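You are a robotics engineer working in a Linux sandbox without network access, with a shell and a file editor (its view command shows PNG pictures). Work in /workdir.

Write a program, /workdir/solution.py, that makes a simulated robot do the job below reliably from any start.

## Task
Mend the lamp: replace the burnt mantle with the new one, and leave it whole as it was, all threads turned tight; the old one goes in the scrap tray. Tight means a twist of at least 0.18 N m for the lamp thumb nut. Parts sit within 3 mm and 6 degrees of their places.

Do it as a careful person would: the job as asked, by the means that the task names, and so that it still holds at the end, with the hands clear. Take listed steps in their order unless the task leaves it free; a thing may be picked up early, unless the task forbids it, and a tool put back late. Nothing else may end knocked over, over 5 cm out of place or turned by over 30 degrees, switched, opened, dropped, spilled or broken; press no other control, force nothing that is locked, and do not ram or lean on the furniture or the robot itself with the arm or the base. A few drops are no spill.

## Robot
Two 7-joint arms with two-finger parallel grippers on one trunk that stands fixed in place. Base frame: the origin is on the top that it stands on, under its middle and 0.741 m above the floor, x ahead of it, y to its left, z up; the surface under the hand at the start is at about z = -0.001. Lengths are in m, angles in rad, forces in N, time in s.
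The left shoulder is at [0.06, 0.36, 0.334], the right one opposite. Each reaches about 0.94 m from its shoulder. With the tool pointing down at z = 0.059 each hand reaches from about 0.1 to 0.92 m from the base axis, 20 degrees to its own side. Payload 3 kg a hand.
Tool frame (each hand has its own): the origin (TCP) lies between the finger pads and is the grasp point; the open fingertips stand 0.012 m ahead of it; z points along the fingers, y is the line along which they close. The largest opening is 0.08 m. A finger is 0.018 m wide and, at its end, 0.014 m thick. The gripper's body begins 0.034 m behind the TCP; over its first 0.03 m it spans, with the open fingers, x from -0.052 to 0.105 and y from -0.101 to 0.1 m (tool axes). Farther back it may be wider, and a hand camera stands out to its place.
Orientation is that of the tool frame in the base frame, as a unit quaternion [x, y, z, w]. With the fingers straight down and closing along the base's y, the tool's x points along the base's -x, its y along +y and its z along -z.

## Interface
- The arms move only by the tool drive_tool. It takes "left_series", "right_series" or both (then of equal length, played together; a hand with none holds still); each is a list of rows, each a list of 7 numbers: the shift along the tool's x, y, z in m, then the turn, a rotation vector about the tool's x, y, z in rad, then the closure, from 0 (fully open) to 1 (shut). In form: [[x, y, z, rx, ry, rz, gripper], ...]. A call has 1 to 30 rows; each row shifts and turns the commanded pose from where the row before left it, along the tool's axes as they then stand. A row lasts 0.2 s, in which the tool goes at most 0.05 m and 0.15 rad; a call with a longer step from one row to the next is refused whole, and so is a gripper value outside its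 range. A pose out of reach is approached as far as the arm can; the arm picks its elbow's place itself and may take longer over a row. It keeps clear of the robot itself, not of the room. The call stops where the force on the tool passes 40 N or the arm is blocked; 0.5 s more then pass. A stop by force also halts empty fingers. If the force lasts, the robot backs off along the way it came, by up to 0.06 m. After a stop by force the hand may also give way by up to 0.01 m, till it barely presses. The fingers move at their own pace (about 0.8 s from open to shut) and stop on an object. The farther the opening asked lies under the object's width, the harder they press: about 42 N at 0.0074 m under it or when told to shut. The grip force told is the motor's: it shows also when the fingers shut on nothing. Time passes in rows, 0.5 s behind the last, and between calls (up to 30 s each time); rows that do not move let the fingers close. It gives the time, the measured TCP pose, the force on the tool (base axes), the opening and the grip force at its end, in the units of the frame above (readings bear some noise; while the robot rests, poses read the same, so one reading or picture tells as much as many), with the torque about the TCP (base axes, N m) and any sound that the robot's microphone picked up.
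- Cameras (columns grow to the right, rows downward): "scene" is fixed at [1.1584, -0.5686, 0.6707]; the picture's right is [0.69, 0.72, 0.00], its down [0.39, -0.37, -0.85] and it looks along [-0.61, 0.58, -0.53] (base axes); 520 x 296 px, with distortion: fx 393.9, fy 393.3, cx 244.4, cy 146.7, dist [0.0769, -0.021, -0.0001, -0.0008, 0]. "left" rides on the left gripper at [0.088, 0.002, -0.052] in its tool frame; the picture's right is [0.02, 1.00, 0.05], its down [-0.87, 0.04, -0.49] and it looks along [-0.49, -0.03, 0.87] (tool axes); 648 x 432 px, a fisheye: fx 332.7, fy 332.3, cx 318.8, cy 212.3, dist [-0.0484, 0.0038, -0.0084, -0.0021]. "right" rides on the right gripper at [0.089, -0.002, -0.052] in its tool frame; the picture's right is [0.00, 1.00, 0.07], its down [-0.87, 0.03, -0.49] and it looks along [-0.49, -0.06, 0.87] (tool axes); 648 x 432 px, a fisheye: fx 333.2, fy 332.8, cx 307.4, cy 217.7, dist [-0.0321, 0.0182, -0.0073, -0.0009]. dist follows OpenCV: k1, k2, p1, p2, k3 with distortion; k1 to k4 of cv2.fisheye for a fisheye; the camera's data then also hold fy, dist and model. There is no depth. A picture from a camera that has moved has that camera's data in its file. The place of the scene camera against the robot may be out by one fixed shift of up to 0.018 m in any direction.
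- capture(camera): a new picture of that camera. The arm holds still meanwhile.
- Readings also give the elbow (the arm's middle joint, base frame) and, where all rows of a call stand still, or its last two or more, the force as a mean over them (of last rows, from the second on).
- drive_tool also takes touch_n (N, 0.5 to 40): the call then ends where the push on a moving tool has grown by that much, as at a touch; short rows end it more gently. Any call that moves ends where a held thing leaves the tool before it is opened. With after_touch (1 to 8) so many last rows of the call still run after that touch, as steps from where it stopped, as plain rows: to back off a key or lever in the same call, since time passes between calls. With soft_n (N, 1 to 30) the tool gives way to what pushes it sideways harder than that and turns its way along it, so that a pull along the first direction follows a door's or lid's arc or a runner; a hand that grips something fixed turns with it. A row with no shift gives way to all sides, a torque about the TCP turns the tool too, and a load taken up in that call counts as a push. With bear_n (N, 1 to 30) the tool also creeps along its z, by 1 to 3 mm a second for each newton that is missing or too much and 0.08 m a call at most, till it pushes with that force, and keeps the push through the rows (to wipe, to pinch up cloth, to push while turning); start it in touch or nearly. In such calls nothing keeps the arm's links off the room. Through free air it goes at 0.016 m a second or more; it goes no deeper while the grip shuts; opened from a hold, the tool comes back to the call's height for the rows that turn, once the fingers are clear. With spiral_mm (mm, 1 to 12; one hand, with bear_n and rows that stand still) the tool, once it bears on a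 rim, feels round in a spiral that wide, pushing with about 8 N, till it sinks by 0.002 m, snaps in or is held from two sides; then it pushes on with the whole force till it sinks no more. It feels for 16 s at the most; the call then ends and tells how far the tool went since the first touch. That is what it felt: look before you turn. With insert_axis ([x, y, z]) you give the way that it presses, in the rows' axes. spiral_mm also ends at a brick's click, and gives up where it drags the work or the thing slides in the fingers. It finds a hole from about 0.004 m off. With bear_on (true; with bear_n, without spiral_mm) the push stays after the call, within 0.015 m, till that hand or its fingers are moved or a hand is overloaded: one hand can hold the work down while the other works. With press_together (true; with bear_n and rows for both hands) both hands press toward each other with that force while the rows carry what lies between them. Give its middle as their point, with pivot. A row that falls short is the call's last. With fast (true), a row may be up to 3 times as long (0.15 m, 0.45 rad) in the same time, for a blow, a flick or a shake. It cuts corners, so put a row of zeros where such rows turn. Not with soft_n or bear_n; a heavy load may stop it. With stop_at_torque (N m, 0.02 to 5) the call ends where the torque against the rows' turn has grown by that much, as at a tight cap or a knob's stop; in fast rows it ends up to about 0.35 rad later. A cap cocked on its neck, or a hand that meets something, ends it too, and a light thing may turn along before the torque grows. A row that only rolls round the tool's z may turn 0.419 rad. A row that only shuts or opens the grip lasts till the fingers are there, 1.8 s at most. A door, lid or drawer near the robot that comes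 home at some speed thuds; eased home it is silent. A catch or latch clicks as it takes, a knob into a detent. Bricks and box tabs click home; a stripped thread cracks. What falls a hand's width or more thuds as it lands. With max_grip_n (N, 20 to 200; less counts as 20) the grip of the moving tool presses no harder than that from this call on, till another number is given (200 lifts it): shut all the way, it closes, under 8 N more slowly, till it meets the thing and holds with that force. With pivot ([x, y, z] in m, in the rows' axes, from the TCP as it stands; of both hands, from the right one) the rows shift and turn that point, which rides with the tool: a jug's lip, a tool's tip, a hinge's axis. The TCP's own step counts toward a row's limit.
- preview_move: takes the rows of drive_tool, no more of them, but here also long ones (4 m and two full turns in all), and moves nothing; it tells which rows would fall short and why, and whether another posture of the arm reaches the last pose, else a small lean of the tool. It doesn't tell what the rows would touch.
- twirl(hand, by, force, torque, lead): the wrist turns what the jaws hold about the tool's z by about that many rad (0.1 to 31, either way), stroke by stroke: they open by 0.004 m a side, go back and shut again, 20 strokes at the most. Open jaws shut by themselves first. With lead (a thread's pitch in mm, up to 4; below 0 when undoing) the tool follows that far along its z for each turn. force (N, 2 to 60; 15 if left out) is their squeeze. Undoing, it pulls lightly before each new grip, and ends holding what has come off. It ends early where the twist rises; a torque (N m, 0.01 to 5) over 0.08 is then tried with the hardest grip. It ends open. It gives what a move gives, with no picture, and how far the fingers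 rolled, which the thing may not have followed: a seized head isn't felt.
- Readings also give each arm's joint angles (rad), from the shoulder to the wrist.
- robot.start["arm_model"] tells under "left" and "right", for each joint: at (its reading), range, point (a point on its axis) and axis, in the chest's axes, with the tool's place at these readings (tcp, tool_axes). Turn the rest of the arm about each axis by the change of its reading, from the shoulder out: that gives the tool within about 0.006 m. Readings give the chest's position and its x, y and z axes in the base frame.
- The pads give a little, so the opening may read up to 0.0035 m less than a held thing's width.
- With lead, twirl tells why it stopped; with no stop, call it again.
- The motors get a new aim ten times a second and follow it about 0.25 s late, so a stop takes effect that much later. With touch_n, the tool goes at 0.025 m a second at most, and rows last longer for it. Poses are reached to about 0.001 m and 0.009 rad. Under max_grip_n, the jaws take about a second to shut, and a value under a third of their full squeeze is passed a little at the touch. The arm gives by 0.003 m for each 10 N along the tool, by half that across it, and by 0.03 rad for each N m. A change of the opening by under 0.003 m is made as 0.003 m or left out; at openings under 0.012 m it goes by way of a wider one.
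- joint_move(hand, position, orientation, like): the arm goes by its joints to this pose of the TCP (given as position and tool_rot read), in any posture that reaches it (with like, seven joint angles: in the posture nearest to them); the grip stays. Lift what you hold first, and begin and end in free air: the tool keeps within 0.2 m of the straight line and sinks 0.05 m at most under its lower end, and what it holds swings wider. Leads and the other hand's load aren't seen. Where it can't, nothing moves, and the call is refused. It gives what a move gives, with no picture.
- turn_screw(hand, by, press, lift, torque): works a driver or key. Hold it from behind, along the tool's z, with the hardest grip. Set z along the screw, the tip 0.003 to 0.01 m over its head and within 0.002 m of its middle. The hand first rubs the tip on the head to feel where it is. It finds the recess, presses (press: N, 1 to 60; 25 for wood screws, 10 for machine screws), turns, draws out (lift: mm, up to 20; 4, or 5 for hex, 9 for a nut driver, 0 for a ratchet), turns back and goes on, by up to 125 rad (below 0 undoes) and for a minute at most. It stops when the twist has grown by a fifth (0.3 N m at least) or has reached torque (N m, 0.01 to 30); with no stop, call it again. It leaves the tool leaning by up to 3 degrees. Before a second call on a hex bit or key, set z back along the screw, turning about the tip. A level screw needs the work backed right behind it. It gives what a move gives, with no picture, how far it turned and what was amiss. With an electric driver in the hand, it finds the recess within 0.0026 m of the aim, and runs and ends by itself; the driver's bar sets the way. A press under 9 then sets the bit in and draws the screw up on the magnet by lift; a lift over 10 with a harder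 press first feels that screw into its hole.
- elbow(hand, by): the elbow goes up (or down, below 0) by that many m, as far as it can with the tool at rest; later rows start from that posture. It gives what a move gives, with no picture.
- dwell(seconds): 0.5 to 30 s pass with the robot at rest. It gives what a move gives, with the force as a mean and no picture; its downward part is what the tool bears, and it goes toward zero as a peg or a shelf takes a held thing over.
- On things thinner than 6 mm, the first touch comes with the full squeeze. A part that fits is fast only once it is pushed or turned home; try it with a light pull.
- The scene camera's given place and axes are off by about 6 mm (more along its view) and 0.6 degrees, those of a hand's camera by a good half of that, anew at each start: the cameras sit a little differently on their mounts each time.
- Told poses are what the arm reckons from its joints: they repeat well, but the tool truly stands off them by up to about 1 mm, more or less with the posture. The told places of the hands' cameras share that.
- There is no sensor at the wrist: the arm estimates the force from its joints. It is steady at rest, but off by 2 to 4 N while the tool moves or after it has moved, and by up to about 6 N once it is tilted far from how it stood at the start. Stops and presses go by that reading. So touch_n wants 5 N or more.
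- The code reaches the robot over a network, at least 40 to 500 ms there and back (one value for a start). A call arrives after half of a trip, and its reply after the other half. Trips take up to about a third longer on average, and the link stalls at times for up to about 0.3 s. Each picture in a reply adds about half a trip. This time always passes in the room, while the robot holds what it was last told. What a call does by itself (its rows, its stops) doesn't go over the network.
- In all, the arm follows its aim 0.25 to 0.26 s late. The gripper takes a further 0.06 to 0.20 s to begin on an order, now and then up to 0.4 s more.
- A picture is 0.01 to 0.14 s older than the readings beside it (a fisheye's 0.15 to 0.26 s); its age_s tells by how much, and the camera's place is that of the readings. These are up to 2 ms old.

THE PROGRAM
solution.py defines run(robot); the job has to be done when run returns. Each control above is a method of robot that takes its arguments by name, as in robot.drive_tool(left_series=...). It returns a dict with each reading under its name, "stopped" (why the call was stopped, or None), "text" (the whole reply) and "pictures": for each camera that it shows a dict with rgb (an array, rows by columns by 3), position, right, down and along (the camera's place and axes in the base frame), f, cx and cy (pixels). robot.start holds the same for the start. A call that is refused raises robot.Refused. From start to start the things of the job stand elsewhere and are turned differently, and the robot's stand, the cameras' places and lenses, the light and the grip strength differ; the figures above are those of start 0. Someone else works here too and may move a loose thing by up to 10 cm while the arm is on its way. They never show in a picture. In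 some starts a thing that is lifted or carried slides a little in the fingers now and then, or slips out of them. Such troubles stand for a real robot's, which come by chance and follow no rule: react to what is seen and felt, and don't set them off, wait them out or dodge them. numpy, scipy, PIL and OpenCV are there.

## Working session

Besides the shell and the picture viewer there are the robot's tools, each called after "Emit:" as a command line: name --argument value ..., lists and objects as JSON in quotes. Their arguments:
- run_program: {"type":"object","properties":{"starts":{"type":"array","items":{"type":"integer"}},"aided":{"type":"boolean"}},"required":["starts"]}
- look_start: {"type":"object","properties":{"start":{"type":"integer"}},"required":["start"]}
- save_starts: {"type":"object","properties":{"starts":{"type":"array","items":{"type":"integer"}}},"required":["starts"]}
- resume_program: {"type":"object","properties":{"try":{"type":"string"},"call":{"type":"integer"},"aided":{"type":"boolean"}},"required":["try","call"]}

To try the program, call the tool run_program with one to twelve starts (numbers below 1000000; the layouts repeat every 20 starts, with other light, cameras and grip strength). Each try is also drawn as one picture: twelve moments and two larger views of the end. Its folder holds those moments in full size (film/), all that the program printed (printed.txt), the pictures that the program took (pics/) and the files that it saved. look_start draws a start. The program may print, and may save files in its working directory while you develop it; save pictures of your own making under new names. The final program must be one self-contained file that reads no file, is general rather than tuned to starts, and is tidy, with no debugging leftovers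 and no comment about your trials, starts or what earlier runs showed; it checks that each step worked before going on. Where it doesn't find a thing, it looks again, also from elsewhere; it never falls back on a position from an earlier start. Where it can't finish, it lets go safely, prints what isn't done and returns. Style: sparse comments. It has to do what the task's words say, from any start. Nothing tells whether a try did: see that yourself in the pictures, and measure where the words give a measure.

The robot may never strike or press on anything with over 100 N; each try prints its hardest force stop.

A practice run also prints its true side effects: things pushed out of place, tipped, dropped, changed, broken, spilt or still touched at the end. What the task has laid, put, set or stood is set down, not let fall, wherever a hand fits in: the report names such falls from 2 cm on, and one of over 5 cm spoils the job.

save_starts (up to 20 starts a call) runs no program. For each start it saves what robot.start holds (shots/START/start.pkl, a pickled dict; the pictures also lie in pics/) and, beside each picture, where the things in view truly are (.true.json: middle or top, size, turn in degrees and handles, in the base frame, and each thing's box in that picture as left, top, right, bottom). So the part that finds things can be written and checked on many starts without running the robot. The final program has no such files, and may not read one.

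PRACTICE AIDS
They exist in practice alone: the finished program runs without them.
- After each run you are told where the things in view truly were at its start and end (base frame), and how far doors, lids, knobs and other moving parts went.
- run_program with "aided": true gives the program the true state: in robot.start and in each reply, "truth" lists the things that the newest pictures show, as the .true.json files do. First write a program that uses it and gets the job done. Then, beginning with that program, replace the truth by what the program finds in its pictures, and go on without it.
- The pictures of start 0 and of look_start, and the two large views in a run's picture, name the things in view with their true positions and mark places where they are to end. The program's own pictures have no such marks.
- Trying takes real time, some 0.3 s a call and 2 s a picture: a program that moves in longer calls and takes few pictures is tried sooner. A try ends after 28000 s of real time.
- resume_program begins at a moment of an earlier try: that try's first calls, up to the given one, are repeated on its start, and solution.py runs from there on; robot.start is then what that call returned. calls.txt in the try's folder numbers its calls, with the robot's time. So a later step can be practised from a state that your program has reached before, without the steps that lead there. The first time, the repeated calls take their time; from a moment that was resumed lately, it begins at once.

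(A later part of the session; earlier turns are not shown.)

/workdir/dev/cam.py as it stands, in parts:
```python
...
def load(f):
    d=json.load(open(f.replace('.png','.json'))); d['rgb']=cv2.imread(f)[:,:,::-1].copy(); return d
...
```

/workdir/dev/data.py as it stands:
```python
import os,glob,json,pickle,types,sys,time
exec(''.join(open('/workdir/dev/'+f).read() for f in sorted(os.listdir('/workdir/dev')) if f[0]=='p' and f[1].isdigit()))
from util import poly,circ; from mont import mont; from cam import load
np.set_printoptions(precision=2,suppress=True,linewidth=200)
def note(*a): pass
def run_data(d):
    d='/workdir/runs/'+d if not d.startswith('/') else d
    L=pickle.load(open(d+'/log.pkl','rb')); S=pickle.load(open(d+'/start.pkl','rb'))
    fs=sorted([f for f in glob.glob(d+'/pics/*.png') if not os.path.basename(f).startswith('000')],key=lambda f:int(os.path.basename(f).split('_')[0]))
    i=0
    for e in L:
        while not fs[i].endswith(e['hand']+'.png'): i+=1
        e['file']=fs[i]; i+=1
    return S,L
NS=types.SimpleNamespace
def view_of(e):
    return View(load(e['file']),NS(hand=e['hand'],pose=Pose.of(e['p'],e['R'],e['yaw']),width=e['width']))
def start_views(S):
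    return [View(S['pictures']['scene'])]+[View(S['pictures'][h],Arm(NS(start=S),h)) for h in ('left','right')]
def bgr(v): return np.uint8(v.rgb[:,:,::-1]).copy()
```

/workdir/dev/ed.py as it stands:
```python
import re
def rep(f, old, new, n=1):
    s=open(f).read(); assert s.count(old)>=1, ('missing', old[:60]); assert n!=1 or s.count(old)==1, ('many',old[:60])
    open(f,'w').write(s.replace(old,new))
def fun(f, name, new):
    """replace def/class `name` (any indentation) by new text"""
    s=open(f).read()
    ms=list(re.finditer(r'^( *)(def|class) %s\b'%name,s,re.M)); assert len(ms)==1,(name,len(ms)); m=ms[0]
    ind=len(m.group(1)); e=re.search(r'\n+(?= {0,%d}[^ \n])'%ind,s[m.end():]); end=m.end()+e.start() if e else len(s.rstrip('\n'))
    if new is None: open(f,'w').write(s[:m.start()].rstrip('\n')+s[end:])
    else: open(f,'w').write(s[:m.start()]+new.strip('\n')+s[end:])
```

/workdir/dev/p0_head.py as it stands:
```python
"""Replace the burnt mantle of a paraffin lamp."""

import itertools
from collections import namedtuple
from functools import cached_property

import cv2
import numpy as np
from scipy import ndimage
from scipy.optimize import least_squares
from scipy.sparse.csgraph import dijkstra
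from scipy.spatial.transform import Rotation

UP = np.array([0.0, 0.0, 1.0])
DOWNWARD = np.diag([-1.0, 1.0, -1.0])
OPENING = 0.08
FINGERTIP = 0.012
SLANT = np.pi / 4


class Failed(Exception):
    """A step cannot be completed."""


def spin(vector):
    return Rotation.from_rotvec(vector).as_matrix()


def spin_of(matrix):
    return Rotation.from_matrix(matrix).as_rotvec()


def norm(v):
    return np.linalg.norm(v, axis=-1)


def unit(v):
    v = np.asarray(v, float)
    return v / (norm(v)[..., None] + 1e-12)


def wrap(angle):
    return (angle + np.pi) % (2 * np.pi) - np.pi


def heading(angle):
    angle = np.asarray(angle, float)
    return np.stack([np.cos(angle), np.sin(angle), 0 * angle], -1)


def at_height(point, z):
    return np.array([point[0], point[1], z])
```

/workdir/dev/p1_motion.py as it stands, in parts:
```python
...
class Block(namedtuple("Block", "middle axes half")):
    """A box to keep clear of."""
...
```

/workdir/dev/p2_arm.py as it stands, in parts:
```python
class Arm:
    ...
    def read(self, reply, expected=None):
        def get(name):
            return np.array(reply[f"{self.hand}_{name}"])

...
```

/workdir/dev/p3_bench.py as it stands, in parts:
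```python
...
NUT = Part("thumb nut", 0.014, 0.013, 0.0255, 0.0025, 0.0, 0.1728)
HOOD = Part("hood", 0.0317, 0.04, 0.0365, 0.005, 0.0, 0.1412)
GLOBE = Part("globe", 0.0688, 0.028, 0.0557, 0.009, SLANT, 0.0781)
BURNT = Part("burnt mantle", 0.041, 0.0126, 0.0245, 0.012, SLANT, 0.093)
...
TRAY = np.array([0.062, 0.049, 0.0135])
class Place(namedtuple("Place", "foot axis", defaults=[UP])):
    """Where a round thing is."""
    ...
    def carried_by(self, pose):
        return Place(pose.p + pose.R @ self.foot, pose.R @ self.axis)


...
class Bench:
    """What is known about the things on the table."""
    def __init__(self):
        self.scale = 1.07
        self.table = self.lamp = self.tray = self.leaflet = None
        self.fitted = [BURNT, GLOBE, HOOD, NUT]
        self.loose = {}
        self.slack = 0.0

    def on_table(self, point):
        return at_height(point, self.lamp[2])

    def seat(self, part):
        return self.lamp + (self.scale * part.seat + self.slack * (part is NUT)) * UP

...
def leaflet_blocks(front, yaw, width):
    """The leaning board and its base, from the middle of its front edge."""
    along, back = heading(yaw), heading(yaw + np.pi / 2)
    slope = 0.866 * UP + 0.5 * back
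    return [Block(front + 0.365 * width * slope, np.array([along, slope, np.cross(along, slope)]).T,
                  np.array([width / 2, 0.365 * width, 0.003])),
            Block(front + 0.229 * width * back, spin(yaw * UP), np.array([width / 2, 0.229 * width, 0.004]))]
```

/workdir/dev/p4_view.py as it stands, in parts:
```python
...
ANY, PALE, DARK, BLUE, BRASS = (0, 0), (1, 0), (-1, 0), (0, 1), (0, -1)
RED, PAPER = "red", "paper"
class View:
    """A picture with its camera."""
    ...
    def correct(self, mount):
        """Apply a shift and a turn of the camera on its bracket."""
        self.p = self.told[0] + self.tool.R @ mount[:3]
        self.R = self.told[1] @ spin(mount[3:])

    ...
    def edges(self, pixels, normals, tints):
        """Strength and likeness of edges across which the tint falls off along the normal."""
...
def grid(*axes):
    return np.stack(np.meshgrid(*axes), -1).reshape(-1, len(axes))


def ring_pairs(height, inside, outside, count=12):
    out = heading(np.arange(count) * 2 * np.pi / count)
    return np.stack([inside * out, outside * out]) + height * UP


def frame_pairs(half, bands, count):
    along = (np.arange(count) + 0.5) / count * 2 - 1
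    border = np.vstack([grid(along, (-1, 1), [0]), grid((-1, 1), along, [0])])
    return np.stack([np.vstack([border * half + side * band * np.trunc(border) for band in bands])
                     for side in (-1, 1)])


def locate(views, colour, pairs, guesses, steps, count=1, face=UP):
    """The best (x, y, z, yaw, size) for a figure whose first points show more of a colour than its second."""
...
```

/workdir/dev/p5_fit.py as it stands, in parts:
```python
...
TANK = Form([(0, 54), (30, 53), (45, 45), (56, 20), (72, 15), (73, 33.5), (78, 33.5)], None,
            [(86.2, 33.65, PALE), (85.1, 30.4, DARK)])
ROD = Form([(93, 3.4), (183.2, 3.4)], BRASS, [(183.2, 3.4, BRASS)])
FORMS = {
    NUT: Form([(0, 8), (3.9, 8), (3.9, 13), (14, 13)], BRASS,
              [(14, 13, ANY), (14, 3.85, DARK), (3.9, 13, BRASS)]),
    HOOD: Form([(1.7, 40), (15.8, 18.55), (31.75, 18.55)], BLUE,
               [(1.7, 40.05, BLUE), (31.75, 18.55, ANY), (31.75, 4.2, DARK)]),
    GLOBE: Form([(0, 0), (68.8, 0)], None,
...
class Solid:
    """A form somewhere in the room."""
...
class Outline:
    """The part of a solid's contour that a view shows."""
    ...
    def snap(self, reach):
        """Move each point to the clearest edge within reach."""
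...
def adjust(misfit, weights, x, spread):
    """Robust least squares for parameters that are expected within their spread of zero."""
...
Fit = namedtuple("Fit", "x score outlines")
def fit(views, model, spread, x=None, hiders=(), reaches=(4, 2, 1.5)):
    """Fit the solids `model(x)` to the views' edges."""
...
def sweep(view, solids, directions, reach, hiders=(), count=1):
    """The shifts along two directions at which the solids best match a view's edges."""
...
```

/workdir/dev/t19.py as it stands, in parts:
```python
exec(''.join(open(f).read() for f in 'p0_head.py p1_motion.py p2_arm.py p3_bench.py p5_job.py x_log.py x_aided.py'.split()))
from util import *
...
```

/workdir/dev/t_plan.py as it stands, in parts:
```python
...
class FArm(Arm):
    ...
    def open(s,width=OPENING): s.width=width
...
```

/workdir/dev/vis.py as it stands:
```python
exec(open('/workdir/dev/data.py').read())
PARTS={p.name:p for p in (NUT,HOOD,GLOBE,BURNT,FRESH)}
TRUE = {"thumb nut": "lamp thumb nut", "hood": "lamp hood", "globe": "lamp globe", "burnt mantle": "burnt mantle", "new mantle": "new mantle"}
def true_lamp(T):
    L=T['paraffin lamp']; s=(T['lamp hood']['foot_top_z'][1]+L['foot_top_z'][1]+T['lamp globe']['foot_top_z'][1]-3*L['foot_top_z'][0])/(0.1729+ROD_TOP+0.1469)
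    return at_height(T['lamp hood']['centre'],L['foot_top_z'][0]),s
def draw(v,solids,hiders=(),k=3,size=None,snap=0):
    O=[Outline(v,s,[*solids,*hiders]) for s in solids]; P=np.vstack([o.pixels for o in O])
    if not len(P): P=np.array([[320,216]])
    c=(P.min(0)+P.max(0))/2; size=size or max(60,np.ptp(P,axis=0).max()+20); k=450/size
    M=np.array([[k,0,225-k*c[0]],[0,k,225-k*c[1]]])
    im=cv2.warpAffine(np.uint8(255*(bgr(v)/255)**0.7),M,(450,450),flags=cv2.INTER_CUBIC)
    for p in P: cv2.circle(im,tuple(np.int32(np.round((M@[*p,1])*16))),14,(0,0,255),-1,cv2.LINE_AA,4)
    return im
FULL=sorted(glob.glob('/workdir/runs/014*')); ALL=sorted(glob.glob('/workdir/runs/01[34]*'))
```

```bash
cat /workdir/runs/017_start118/printed.txt | cut -c1-200 | head -18
```

```text
   0.0 #1 start yaw 53.5 [488.9 -77.8 207. ] 0.0283 [-4.9 -3.2 12.9] [ 0.17  0.06 -0.09] rel 82.0 lamp 45.0 [0.191, 0.207] None
 580.8 #3 open yaw 53.4 [488.9 -77.8 206.9] 0.0413 [-0.3 -1.4  1.3] [ 0.23 -0.06 -0.04] rel 82.0 lamp 45.0 [0.191, 0.207] None
 583.5 #5 back yaw 225.9 [488.9 -77.1 202.3] 0.0411 [ 0.1 -0.5  4.3] [ 0.11 -0.01 -0.13] rel 82.0 lamp 45.0 [0.191, 0.207] None
 586.9 #9 settled yaw 225.2 [488.8 -77.6 209.6] 0.0413 [ 0.2 -0.9  0.8] [ 0.23  0.11 -0.23] rel 82.0 lamp 45.0 [0.191, 0.207] None
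 588.9 #11 shut yaw 225.2 [489.1 -77.7 209.5] 0.0286 [ 1.  -2.2  0.5] [ 0.16  0.   -0.13] rel 82.0 lamp 45.0 [0.191, 0.207] None
 590.8 #12       ! drive_tool stopped in row 4 (right hand): the torque grew by the amount asked; the commanded pose is now the measured one
 590.8 #13 roll yaw 192.2 [489.1 -77.5 209.2] 0.0286 [ 1.1 -0.4 -0.6] [-0.02  0.02  0.05] rel 48.0 lamp 45.0 [0.191, 0.207] stopped in row 4 (right hand): the torque grew by the amount asked; th
 593.2 #15 step yaw 187.5 [489.5 -77.3 208. ] 0.0283 [-4.6 -3.4 10.3] [ 0.06 -0.15 -0.08] rel 39.0 lamp 45.0 [0.191, 0.207] None
 595.5 #17 step yaw 183.0 [489.5 -77.3 208. ] 0.0283 [-4.4 -4.4 12. ] [ 0.01  0.07 -0.12] rel 34.0 lamp 45.0 [0.191, 0.207] None
 597.9 #19 step yaw 178.2 [489.6 -77.3 207.9] 0.0283 [-4.1 -4.7 11.9] [0.08 0.2  0.1 ] rel 29.0 lamp 45.0 [0.191, 0.207] None
 600.3 #21 step yaw 173.7 [489.6 -77.3 207.9] 0.0283 [-3.4 -3.9 10.2] [-0.02  0.24  0.07] rel 25.0 lamp 45.0 [0.191, 0.207] None
 602.6 #23 step yaw 168.9 [489.6 -77.3 207.8] 0.0283 [ 0.3 -3.6 11.9] [-0.01  0.25  0.  ] rel 20.0 lamp 45.0 [0.191, 0.206] None
 605.0 #25 step yaw 164.4 [489.6 -77.2 207.8] 0.0283 [-1.  -3.9 12.4] [0.22 0.2  0.05] rel 15.0 lamp 45.0 [0.191, 0.206] None
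 607.4 #27 step yaw 159.7 [489.6 -77.3 207.8] 0.0283 [-0.3 -3.4  9.7] [0.21 0.03 0.03] rel 10.0 lamp 45.0 [0.191, 0.206] None
 609.4 #29 open yaw 159.7 [489.6 -77.3 207.7] 0.0413 [-0.6 -1.2  1.5] [ 0.29 -0.07  0.01] rel 10.0 lamp 45.0 [0.191, 0.206] None
 611.5 #30 [ 0.27 -0.07  0.  ]
 613.3 #31 [ 0.27 -0.08  0.02]
 615.1 #32 [ 0.27 -0.08  0.01]
```

```bash
cd /workdir/dev; python3 - <<'E'
from ed import *
rep('p3_bench.py','''        self.fitted = [BURNT, GLOBE, HOOD, NUT]
        self.loose = {}
        self.slack = 0.0
''','''        # Fitted parts with how far they are from their seats, loose ones with their places.
        self.fitted = {part: np.zeros(3) for part in (BURNT, GLOBE, HOOD, NUT)}
        self.loose = {}
''')
fun('p3_bench.py','seat','''    def seat(self, part):
        return self.lamp + self.scale * part.seat * UP + self.fitted.get(part, 0)''')
rep('p0_head.py','import itertools\n','import itertools\nimport time\n')
E
cat > p6_eyes.py <<'E'

# ---------------------------------------------------------------- finding things

def lamp_solids(foot, scale, fitted):
    return [Solid(form, Place(foot), scale) for form in (TANK, ROD)] + [
        Solid(FORMS[part], Place(foot + scale * part.seat * UP + off), scale) for part, off in fitted.items()]


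def spots(middle, reach, step, yaws=(0,), size=1):
    around = np.arange(-reach, reach, step)
    return grid(middle[0] + around, middle[1] + around, [middle[2]], yaws, [size])


class Eyes:
    """Keeps the bench up to date from pictures."""

    MIDDLE = np.array([0.5, 0.0, -0.004])
    LEVEL = np.eye(3)[:2]
    TANK_PAIRS = ring_pairs(0.04, 0.044, 0.066)
    HOOD_PAIRS = ring_pairs(0.147, 0.031, 0.05)

    def __init__(self, robot, bench):
        self.robot, self.bench = robot, bench
        self.mounts = {"left": np.zeros(6), "right": np.zeros(6)}
        self.sightings = []
        self.calibration = np.zeros(23)

    def capture(self, arm):
        time.sleep(0.3)
        view = View(self.robot.capture(camera=arm.hand)["pictures"][arm.hand], arm)
        view.correct(self.mounts[arm.hand])
        return view

    def solid(self, part, place):
        return Solid(FORMS[part], place, self.bench.scale)

    def lamp_solids(self):
        return lamp_solids(self.bench.lamp, self.bench.scale, self.bench.fitted)

    # -- first sight

    def spot_lamp(self, views):
        pairs = np.hstack([self.TANK_PAIRS, self.HOOD_PAIRS])
        score, found = locate(views, BLUE, pairs, spots(self.MIDDLE, 0.5, 0.015, size=1.07), (0.015, 0.015, 0, 0, 0.05), 3)[0]
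        self.bench.lamp, self.bench.scale = found[:3], found[4] + 0.02
        self.calibration[:4] = *(found[:3] - self.MIDDLE), found[4] - 1.05
        return score > 1.5

    def sight_lamp(self, view):
        """Keep the outlines of the untouched lamp for the calibration."""
        bench = self.bench

        def model(x):
            return lamp_solids(bench.lamp + x[:3], bench.scale + x[3],
                               {**bench.fitted, NUT: bench.fitted[NUT] + x[4] * UP})

        fits = []
        for grown in (-0.05, 0, 0.05):
            x = np.array([0, 0, -0.15 * grown, grown, 0])
            x[:3] += sweep(view, model(x), view.R.T[:2], 0.02)[0]
            fits.append(fit(view, model, (0.01, 0.01, 0.01, 0.03, 0.002), x))
        best = max(fits, key=lambda found: found.score)
        note("   sight %.2f" % best.score, 1e3 * best.x)  # DEV
        if best.score > 0.35:
            self.sightings += best.outlines
        return best.score > 0.35

    def calibrate(self):
        """Fit the lamp's place and size together with how the cameras sit on the hands."""
        bench = self.bench

        def misfit(x):
            bench.lamp, bench.scale = self.MIDDLE + x[:3], 1.07 + x[3]
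            bench.fitted = {**dict(zip((BURNT, GLOBE, HOOD), x[4:10].reshape(3, 2) @ self.LEVEL)), NUT: x[10] * UP}
            self.mounts = {"left": x[11:17], "right": x[17:]}
            for view in {outline.view for _, outline in self.sightings}:
                view.correct(self.mounts[view.hand])
            solids = self.lamp_solids()
            return np.concatenate([outline.misfit(solids[i]) for i, outline in self.sightings])

        spread = np.array([1, 1, 0.006, 0.08] + [0.0005] * 6 + [0.0015] + ([0.003] * 3 + [0.004] * 3) * 2)
        weights = 0.15 * np.concatenate([outline.weights for _, outline in self.sightings])
        self.calibration = adjust(misfit, weights, self.calibration, spread, (50, 10, 3, 1, 0.6, 0.6))
        misfit(self.calibration)

    def spot_leaflet(self, views):
        lean = spin([np.pi / 3, 0, 0])
        guesses = spots(self.bench.on_table(self.MIDDLE), 0.55, 0.04, np.arange(24) * np.pi / 12, 0.425)
        guesses = guesses[((guesses[:, :3] - self.bench.lamp) * heading(guesses[:, 3] + np.pi / 2)).sum(1) > 0]
        for bands, count, steps, tries in (((0.015, 0.05, 0.12), 5, (0.04, 0.04, 0, 0.26, 0.03), 3),
                                           ((0.005, 0.012, 0.025), 20, (0.012, 0.012, 0, 0.06, 0.012), 1)):
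            pairs = (frame_pairs(np.array([0.5, 0.365, 0]), bands, count) + [0, 0.365, 0]) @ lean.T
            score, found = locate(views, PAPER, pairs, guesses, steps, tries, lean[:, 2])[0]
            guesses = found[None]
        self.bench.leaflet = leaflet_blocks(found[:3], *found[3:])
        return score > 0.8

    # -- later looks

    def tray(self, views):
        bench = self.bench
        middle, reach = (bench.tray.middle, 0.16) if bench.tray else (self.MIDDLE, 0.52)
        guesses = spots(bench.on_table(middle), reach, 0.02, np.arange(4) * np.pi / 4)
        score, found = locate(views, RED, frame_pairs(TRAY, (0.004, 0.01, 0.02), 4) + 1.6 * TRAY[2] * UP,
                              guesses, (0.02, 0.02, 0, 0.6, 0), 3)[0]
        note("   tray %.2f" % score, found)  # DEV
        if score > 0.2 * len(views):
            bench.tray = Block(found[:3] + TRAY[2] * UP, spin(found[3] * UP), TRAY)
        return score > 0.2 * len(views)

    def fit_lamp(self, view, foot, fitted, hiders):
        def model(x):
            return lamp_solids(foot + x[:3], self.bench.scale,
                               {part: fitted[part] + more for part, more in zip(fitted, x[3:].reshape(-1, 3))})

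        spread = [0.005, 0.005, 0.00002]
        for part in fitted:
            spread += [0.00003, 0.00003, 0.001] if part is NUT else [0.0002, 0.0002, 0.00003]
        x = np.zeros(len(spread))
        x[:3] = sweep(view, model(x), self.LEVEL, 0.009, hiders)[0]
        return fit(view, model, spread, x, hiders)

    def lamp(self, view, hiders=()):
        bench = self.bench
        foot = bench.lamp
        found = self.fit_lamp(view, foot, bench.fitted, hiders)
        note("   lamp %.2f" % found.score, sum(len(o.weights) for _, o in found.outlines), 1e3 * found.x[:2], 1e3 * found.x[-3:])  # DEV
        if found.score < 0.3:
            return False
        bench.lamp = bench.on_table(foot + found.x[:3])
        for part, more in zip(bench.fitted, found.x[3:].reshape(-1, 3)):
            bench.fitted[part] = bench.fitted[part] + more * (UP if part is NUT else 1 - UP)
        return True

    def fit_loose(self, view, part, place):
        def moved(x):
            return Place(place.foot + x[:2] @ self.LEVEL, spin(x[2] * UP) @ place.axis)

        hiders = self.lamp_solids()
        shift = sweep(view, [self.solid(part, place)], self.LEVEL, 0.012, hiders)[0]
        found = fit(view, lambda x: [self.solid(part, moved(x))], (0.01, 0.01, 0.2), shift, hiders)
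        return found.score, moved(found.x)

    def held(self, view, part, grip):
        def slid(x):
            turn = spin([x[3], x[4], 0])
            return Place(turn @ grip.foot + x[:3], turn @ grip.axis)

        def model(x):
            return [self.solid(part, slid(x).carried_by(view.tool))]

        x = np.zeros(5)
        x[:3] = sweep(view, model(x), view.tool.R.T[::2], 0.01)[0] @ view.tool.R
        found = fit(view, model, (0.003, 0.0005, 0.003, 0.002, 0.03), x)
        note("   held", part.name, "%.2f" % found.score, 1e3 * found.x[:3], np.degrees(found.x[3:]))  # DEV
        return slid(found.x) if found.score > 0.3 else grip
E
python3 - <<'E'
from ed import *
fun('p5_fit.py','adjust','''def adjust(misfit, weights, x, spread, tolerances):
    """Robust least squares for parameters that are expected within their spread of zero."""
    for tolerance in tolerances:
        r = misfit(x)
        J = np.array([(misfit(x + 1e-3 * step) - r) / 1e-3 for step in np.diag(spread)])
        w = weights / (1 + (r / tolerance) ** 2)
        x = x - spread * np.linalg.solve((J * w) @ J.T + np.eye(len(x)), J @ (w * r) + x / spread)
    return x''')
fun('p5_fit.py','fit','''def fit(view, model, spread, x, hiders=()):
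    """Fit the solids `model(x)` to a view's edges."""

    def misfit(trial):
        moved = model(trial)
        return np.concatenate([outline.misfit(moved[i]) for i, outline in outlines])

    for reach in (4, 2, 1.5):
        solids = model(x)
        outlines = [(i, Outline(view, solid, [*solids, *hiders]).snap(reach)) for i, solid in enumerate(solids)]
        weights = np.concatenate([outline.weights for _, outline in outlines])
        x = adjust(misfit, weights, x, np.array(spread), (0.6 * reach, 0.4 * reach))
    return Fit(x, (weights * np.exp(-misfit(x) ** 2)).sum() / (len(weights) + 8), outlines)''')
E
cat > t5.py <<'E'
exec(open('vis.py').read())
G=pickle.load(open('gold.pkl','rb'))
SC=[]
def note(*a):
    if 'sight' in a[0]: SC.append(a[0][-2:])
for d in ALL[int(sys.argv[1])::2]:
    S,L=run_data(d); T=L[3]['all']; foot,s=true_lamp(T); V=start_views(S)+[view_of(e) for e in L[:4]]; t0=time.time(); SC.clear()
    b=Bench(); E=Eyes(None,b); E.spot_lamp(V)
    for v in V[1:]: E.sight_lamp(v)
    E.calibrate(); out='%s %+.3f'%(np.round(1e3*(b.lamp-foot),1),b.scale-s)
    for v in V[1:]: v.correct(E.mounts[v.hand])
    F=T['leaflet']; W=F['size'][0]; y=np.radians(F['yaw']); front=at_height(F['centre'],foot[2])-0.229*W*heading(y+np.pi/2); B=leaflet_blocks(front,y,W)[0]
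    ok=E.spot_leaflet(V); cs=lambda B:B.middle+grid((-1,1),(-1,1),[0])*B.half@B.axes.T
    out+=' F%d %s'%(ok,np.round(1e3*np.abs((cs(b.leaflet[0])-cs(B))@B.axes).max(0))); ok=E.tray(V[1:]); out+=' T%d %.0f'%(ok,1e3*norm(b.tray.middle[:2]-T['scrap']['top'][:2]))
    t1=time.time()
    for e in L[4:9]:
        v=view_of(e); v.correct(E.mounts[v.hand]); E.sight_lamp(v); E.calibrate()
    gap=T['lamp thumb nut']['foot_top_z'][0]-T['lamp hood']['foot_top_z'][1]
    out+=' | %s %+.3f slack %.1f/%.0f'%(np.round(1e3*(b.lamp-foot),1),b.scale-s,1e3*b.fitted[NUT][2],1e3*gap)
    if d[-3:] in G: out+=' %s'%np.round(1e3*(E.mounts[v.hand]-G[d[-3:]])[:3],1)
    print(d[-3:],out,' '.join(SC),'%.0f %.0f'%(t1-t0,time.time()-t1),flush=True)
    E.sightings=[]; pickle.dump((b.__dict__,E.mounts),open('/tmp/c_%s.pkl'%d[-3:],'wb'))
E
(python3 t5.py 0 & python3 t5.py 1; wait)
```

```text
100 [-0.3  0.7  0.2] -0.003 F1 [5. 4. 2.] T1 2 | [-0.3  0.3  1. ] -0.000 slack 0.3/0 44 44 37 33 37 36 65 57 58 62 76 7 12
101 [1.3 0.4 1.3] -0.001 F1 [4. 4. 2.] T1 2 | [ 0.6  0.  -1.4] +0.005 slack 0.9/1 60 49 44 45 42 41 65 65 66 63 72 10 12
102 [1.4 0.4 1.5] -0.004 F1 [4. 2. 3.] T1 0 | [0.6 0.4 0. ] -0.001 slack 0.2/0 55 52 49 41 41 43 61 63 65 67 68 9 14
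103 [0.8 3.1 0.9] -0.008 F1 [3. 2. 5.] T1 2 | [0.2 0.3 0.4] -0.007 slack 2.1/2 00 00 47 45 45 40 61 62 59 62 68 9 14
105 [-0.4  0.6  2.4] -0.005 F1 [4. 5. 2.] T1 5 | [ 0.2  0.6 -0. ] +0.001 slack 0.9/1 60 46 47 46 50 41 65 66 64 65 72 9 13
104 [2.6 1.  1.9] -0.008 F1 [91. 61.  3.] T1 3 | [ 0.   0.1 -0.1] -0.002 slack 0.3/0 44 38 37 37 39 36 57 59 57 56 67 12 13
107 [1.1 0.2 1.8] -0.002 F1 [5. 4. 2.] T1 1 | [ 0.7 -0.4 -0.2] -0.002 slack 0.1/0 46 51 38 45 38 44 60 61 66 67 73 8 12
106 [ 1.7 -0.2  5. ] -0.015 F1 [10.  6.  5.] T1 2 | [-0.2 -0.4  2.8] -0.012 slack 2.4/1 40 44 32 48 34 42 58 57 55 54 60 8 12
109 [ 0.2  0.4 -0.1] -0.008 F1 [2. 2. 4.] T1 1 | [-0.5 -0.7 -0.1] -0.004 slack 2.1/2 48 57 44 47 33 45 64 64 68 65 74 8 13
108 [-0.4  0.9 -1.6] -0.006 F1 [1. 3. 3.] T1 1 | [-0.8  0.5  2.2] -0.006 slack 0.8/0 38 51 38 45 42 43 61 58 61 67 75 8 12
119 [ 2.4 -0.1  1.9] +0.002 F1 [1. 3. 1.] T1 4 | [0.5 0.1 0.1] +0.000 slack 1.2/1 00 00 43 37 45 40 61 65 63 64 65 8 13
110 [ 0.2  0.3 -2.5] -0.009 F1 [3. 3. 1.] T1 4 | [0.2 0.1 1.2] -0.006 slack 0.6/0 43 45 40 35 41 30 52 61 54 57 72 8 14
112 [-0.  -0.2  1.8] -0.001 F1 [5. 6. 3.] T1 1 | [-0.6  0.4  0.2] +0.001 slack 1.3/1 [ 0.2  0.1 -0.1] 48 49 42 44 41 47 65 59 63 64 77 9 13
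111 [-1.3  2.1  0.7] -0.007 F1 [4. 4. 3.] T1 3 | [ 0.4  0.5 -0.1] -0.001 slack 0.2/0 [ 0.1 -0.2  0.5] 48 50 48 46 50 40 66 57 65 55 78 8 12
114 [ 1.8  3.5 -0.5] -0.004 F1 [3. 3. 5.] T1 7 | [0.4 0.4 1.2] -0.000 slack 2.0/2 [ 0.2 -0.2 -0.8] 49 45 44 40 46 42 65 56 57 63 68 8 12
113 [-1.5 -0.4 -0.5] -0.005 F1 [1. 1. 0.] T1 2 | [-0.3  0.2  0.4] -0.000 slack 0.3/0 [ 0.  -0.1 -0.3] 61 45 46 38 48 42 66 67 60 63 75 10 11
116 [1.4 0.6 3. ] -0.006 F1 [3. 7. 2.] T1 7 | [ 1.1  0.1 -0.6] +0.000 slack 0.7/0 [-0.1 -0.   0.4] 46 53 46 50 43 47 62 59 59 54 74 8 12
115 [ 0.1 -0.8 -4. ] -0.003 F1 [3. 6. 2.] T1 3 | [-0.  -0.8 -0.2] -0.001 slack 0.2/0 [-0.3 -0.   0.2] 39 44 38 35 38 34 60 64 57 60 77 9 11
118 [ 0.2 -0.7  0.1] -0.001 F1 [1. 1. 3.] T1 1 | [ 0.5 -0.7  0.4] +0.001 slack 0.1/0 [ 0.1 -0.1 -0.1] 59 51 45 51 46 42 61 63 65 66 82 8 11
117 [2.1 1.7 1.9] -0.007 F1 [2. 5. 4.] T1 4 | [-0.2  0.2  1.9] -0.015 slack 0.5/0 [-0.8  0.1  1.7] 45 45 41 45 31 47 63 64 62 66 76 7 11
127 [1.5 1.2 1.6] -0.003 F1 [5. 4. 4.] T1 3 | [0.1 0.2 0.2] -0.003 slack 0.2/0 [-0.1  0.1 -0. ] 53 53 37 47 42 44 61 59 65 64 74 8 12
120 [-0.1  1.  -2.2] -0.000 F1 [3. 4. 2.] T1 2 | [-0.3 -0.2 -2.3] +0.008 slack 0.0/0 [ 0.8 -0.2 -0.1] 54 43 43 35 42 39 64 60 61 62 75 9 11
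139 [ 0.1 -3.3 -3.2] +0.002 F1 [3. 3. 5.] T1 3 | [ 0.3 -0.1  1.1] +0.001 slack 1.2/1 [-0.5  0.9 -0.3] 34 00 40 30 43 30 58 61 64 58 71 7 10
130 [-0.9  0.8  0.4] -0.005 F1 [1. 2. 4.] T1 1 | [-0.  -0.2  0.1] -0.004 slack 0.6/0 [-0.2 -0.4  0.7] 45 48 47 41 44 41 60 65 62 59 63 8 11
```

```bash
cd /workdir/dev && wc -l *.py && cat p0_head.py p1_motion.py
```

```text
   62 base.py
   29 cam.py
   20 data.py
   24 e1.py
    4 e2.py
   11 ed.py
   15 mont.py
   54 p0_head.py
  150 p1_motion.py
  157 p2_arm.py
   99 p3_bench.py
  159 p4_view.py
  137 p5_fit.py
  156 p6_eyes.py
  458 p7_job.py
   15 t1.py
   20 t19.py
   16 t2.py
   17 t3.py
   10 t4.py
   22 t5.py
   62 t_bundle.py
   13 t_mast.py
   35 t_plan.py
   22 t_reach.py
   21 t_reach2.py
   16 t_table.py
   18 t_tray.py
   14 util.py
   15 vis.py
   54 x_aided.py
   29 x_log.py
    5 x_quiet.py
 1939 total
"""Replace the burnt mantle of a paraffin lamp."""

import itertools
import time
from collections import namedtuple
from functools import cached_property

import cv2
import numpy as np
from scipy import ndimage
from scipy.optimize import least_squares
from scipy.sparse.csgraph import dijkstra
from scipy.spatial.transform import Rotation

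UP = np.array([0.0, 0.0, 1.0])
DOWNWARD = np.diag([-1.0, 1.0, -1.0])
OPENING = 0.08
FINGERTIP = 0.012
SLANT = np.pi / 4


class Failed(Exception):
    """A step cannot be completed."""


def spin(vector):
    return Rotation.from_rotvec(vector).as_matrix()


def spin_of(matrix):
    return Rotation.from_matrix(matrix).as_rotvec()


def norm(v):
    return np.linalg.norm(v, axis=-1)


def unit(v):
    v = np.asarray(v, float)
    return v / (norm(v)[..., None] + 1e-12)


def wrap(angle):
    return (angle + np.pi) % (2 * np.pi) - np.pi


def heading(angle):
    angle = np.asarray(angle, float)
    return np.stack([np.cos(angle), np.sin(angle), 0 * angle], -1)


def at_height(point, z):
    return np.array([point[0], point[1], z])


# ---------------------------------------------------------------- motion

class Pose:
    """A tool pose. The yaw is not wrapped, so it also tells how the wrist is wound."""

    def __init__(self, p, yaw, lean=0.0):
        self.p = np.array(p, float)
        self.yaw = float(yaw)
        self.lean = np.array([0.0, lean, 0.0] if np.isscalar(lean) else lean, float)
        self.R = spin(self.yaw * UP) @ DOWNWARD @ spin(self.lean)

    @classmethod
    def of(cls, p, R, near):
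        yaw = near + wrap(np.arctan2(-R[0, 1], R[1, 1]) - near)
        return cls(p, yaw, spin_of((spin(yaw * UP) @ DOWNWARD).T @ R))

    def shifted(self, by):
        return Pose(self.p + by, self.yaw, self.lean)

    def raised(self, by):
        return self.shifted(by * UP)

    def toward(self, other, t):
        return Pose(self.p + t * (other.p - self.p), self.yaw + t * (other.yaw - self.yaw),
                    self.lean + t * (other.lean - self.lean))

    def line_to(self, other, step=0.04, turn=0.14):
        angle = abs(other.yaw - self.yaw) + norm(other.lean - self.lean)
        n = int(np.ceil(max(1, norm(other.p - self.p) / step, angle / turn)))
        return [self.toward(other, (i + 1) / n) for i in range(n)]


class Post(namedtuple("Post", "foot radius top")):
    """An upright cylinder to keep clear of."""

    def distance(self, points):
        side = norm(points[..., :2] - np.asarray(self.foot)[:2]) - self.radius
        over = points[..., 2] - self.top
        return np.hypot(side.clip(0), over.clip(0)) + np.maximum(side, over).clip(max=0)


class Block(namedtuple("Block", "middle axes half")):
    """A box to keep clear of."""

    def distance(self, points):
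        out = np.abs((points - self.middle) @ self.axes) - self.half
        return norm(out.clip(0)) + out.max(-1).clip(max=0)


class Balls(namedtuple("Balls", "middles radii")):
    """Spheres to keep clear of."""

    def distance(self, points):
        return (norm(points[..., None, :] - self.middles) - self.radii).min(-1)


def clearance(middles, radii, obstacles):
    gap = np.ones(middles.shape[:-2])
    for obstacle in obstacles:
        gap = np.minimum(gap, (obstacle.distance(middles) - radii).min(-1))
    return gap


class Kinematics:
    """Postures of one arm, for many tool poses at once."""

    # Spheres over the hand (x, y, z, radius in the tool frame) and over the forearm
    # (back from the wrist, to the side, radius).
    HAND = np.array(
        [[0, y, z, 0.012] for y in (-0.007, 0, 0.007) for z in (0, -0.02)]
        + [[0, y, z, 0.024] for y in np.linspace(-0.08, 0.08, 7) for z in (-0.055, -0.085)]
        + [[0.09, 0, -0.055, 0.02], [0.055, 0, -0.07, 0.012], [-0.035, 0, -0.06, 0.024],
           [0, 0, -0.13, 0.047], [0, 0, -0.19, 0.052], [0, 0, -0.24, 0.052],
           [0, -0.06, -0.125, 0.033], [0, 0.06, -0.125, 0.033]])
    FINGERS = 6
    FOREARM = np.array([[0, 0, 0.06], [0, 0.07, 0.06], [0.07, 0.09, 0.038], [0.12, 0.085, 0.038],
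                        [0.18, 0.05, 0.05], [0.22, 0, 0.06], [0.29, 0, 0.06]])

    def __init__(self, start, hand):
        model = start["arm_model"][hand]
        chest, axes = np.array(start["chest position"]), np.array(start["chest axes"])
        self.at = np.array(model["at"])
        self.low, self.high = np.array(model["range"]).T
        self.points = np.array(model["point"]) @ axes + chest
        self.axes = unit(np.array(model["axis"]) @ axes)
        self.tcp = np.array(model["tcp"]) @ axes + chest
        self.tool = spin(spin_of((np.array(model["tool_axes"]) @ axes).T))
        self.shoulder = self.points[0]
        self.mirror = np.sign(self.axes[0, 2])

    def forward(self, q):
        R, t = np.tile(np.eye(3), (len(q), 1, 1)), np.zeros((len(q), 3))
        points, axes = [], []
        for point, axis, angle in zip(self.points, self.axes, (q - self.at).T):
            points.append(R @ point + t)
            axes.append(R @ axis)
            K = np.cross(np.eye(3), axis)
            angle = angle[:, None, None]
            R = R @ (np.eye(3) + np.sin(angle) * K + (1 - np.cos(angle)) * (K @ K))
            t = points[-1] - R @ point
        return np.stack(points, 1), np.stack(axes, 1), R @ self.tcp + t, R @ self.tool

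    def approach(self, q, p, R, rounds=3):
        """Move the postures q toward the poses; gives them with what is left to go."""
        for i in range(rounds + 1):
            points, axes, tcp, tool = self.forward(q)
            error = np.hstack([p - tcp, 0.2 * spin_of(R @ tool.transpose(0, 2, 1))])
            if i == rounds:
                return q, norm(error)
            Jt = np.concatenate([np.cross(axes, tcp[:, None] - points), 0.2 * axes], 2)
            J = Jt.transpose(0, 2, 1)
            rest = -0.3 * q * np.eye(7)[2]
            wanted = error[..., None] - J @ rest[..., None]
            change = rest + (Jt @ np.linalg.solve(J @ Jt + 1e-4 * np.eye(6), wanted))[..., 0]
            change /= np.maximum(1, np.abs(change).max(1, keepdims=True) / 0.3)
            q = np.clip(q + change, self.low, self.high)

    def bearing(self, p):
        return np.arctan2(p[..., 1] - self.shoulder[1], p[..., 0] - self.shoulder[0])

    def postures(self, poses):
        """The elbow-up posture for each pose, and how awkward it is."""
        p, yaw, lean = (np.array([getattr(pose, key) for pose in poses]) for key in ("p", "yaw", "lean"))
        q = np.tile([0, 0.3, 0, 2.0, 0, np.pi - 2.3, 0], (len(poses), 1))
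        q[:, 0], q[:, 6] = self.mirror * self.bearing(p), self.mirror * (self.bearing(p) - yaw)
        origin = self.forward(q)[2]
        for t in (0.2, 0.4, 0.6, 0.8, 1, 1, 1):
            R = spin(yaw[:, None] * UP) @ DOWNWARD @ spin(t * lean)
            q, miss = self.approach(q, origin + t * (p - origin), R)
        return q, self.strain(q) + miss / 0.0005

    def strain(self, q):
        """Grows near joint limits, a stretched elbow and a straight wrist."""
        margin = np.minimum(q - self.low, self.high - q)
        return (((0.45 - margin).clip(0) / 0.25) ** 2).sum(1) \
            + ((1.2 - np.abs(q[:, 3])).clip(0) / 0.5) ** 2 \
            + ((0.6 - q[:, 5]).clip(0) / 0.5) ** 2 + 0.2 * q[:, 2] ** 2

    def body(self, q, opening, load=None):
        """Spheres that cover the hand, its load and the links."""
        points, axes, tcp, tool = self.forward(q)
        spheres = self.HAND.copy() if load is None else np.vstack([self.HAND, np.column_stack(load)])
        spheres[:self.FINGERS, 1] += np.sign(spheres[:self.FINGERS, 1]) * opening / 2
        hand = tcp[:, None] + spheres[:, :3] @ tool.transpose(0, 2, 1)
        forearm = points[:, 5:6] + self.mirror * (self.FOREARM[:, 1:2] * axes[:, 5:6]
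                                                  - self.FOREARM[:, :1] * axes[:, 4:5])
        return (np.concatenate([hand, forearm, points[:, 3:4]], 1),
                np.concatenate([spheres[:, 3], self.FOREARM[:, 2], [0.1]]))
```

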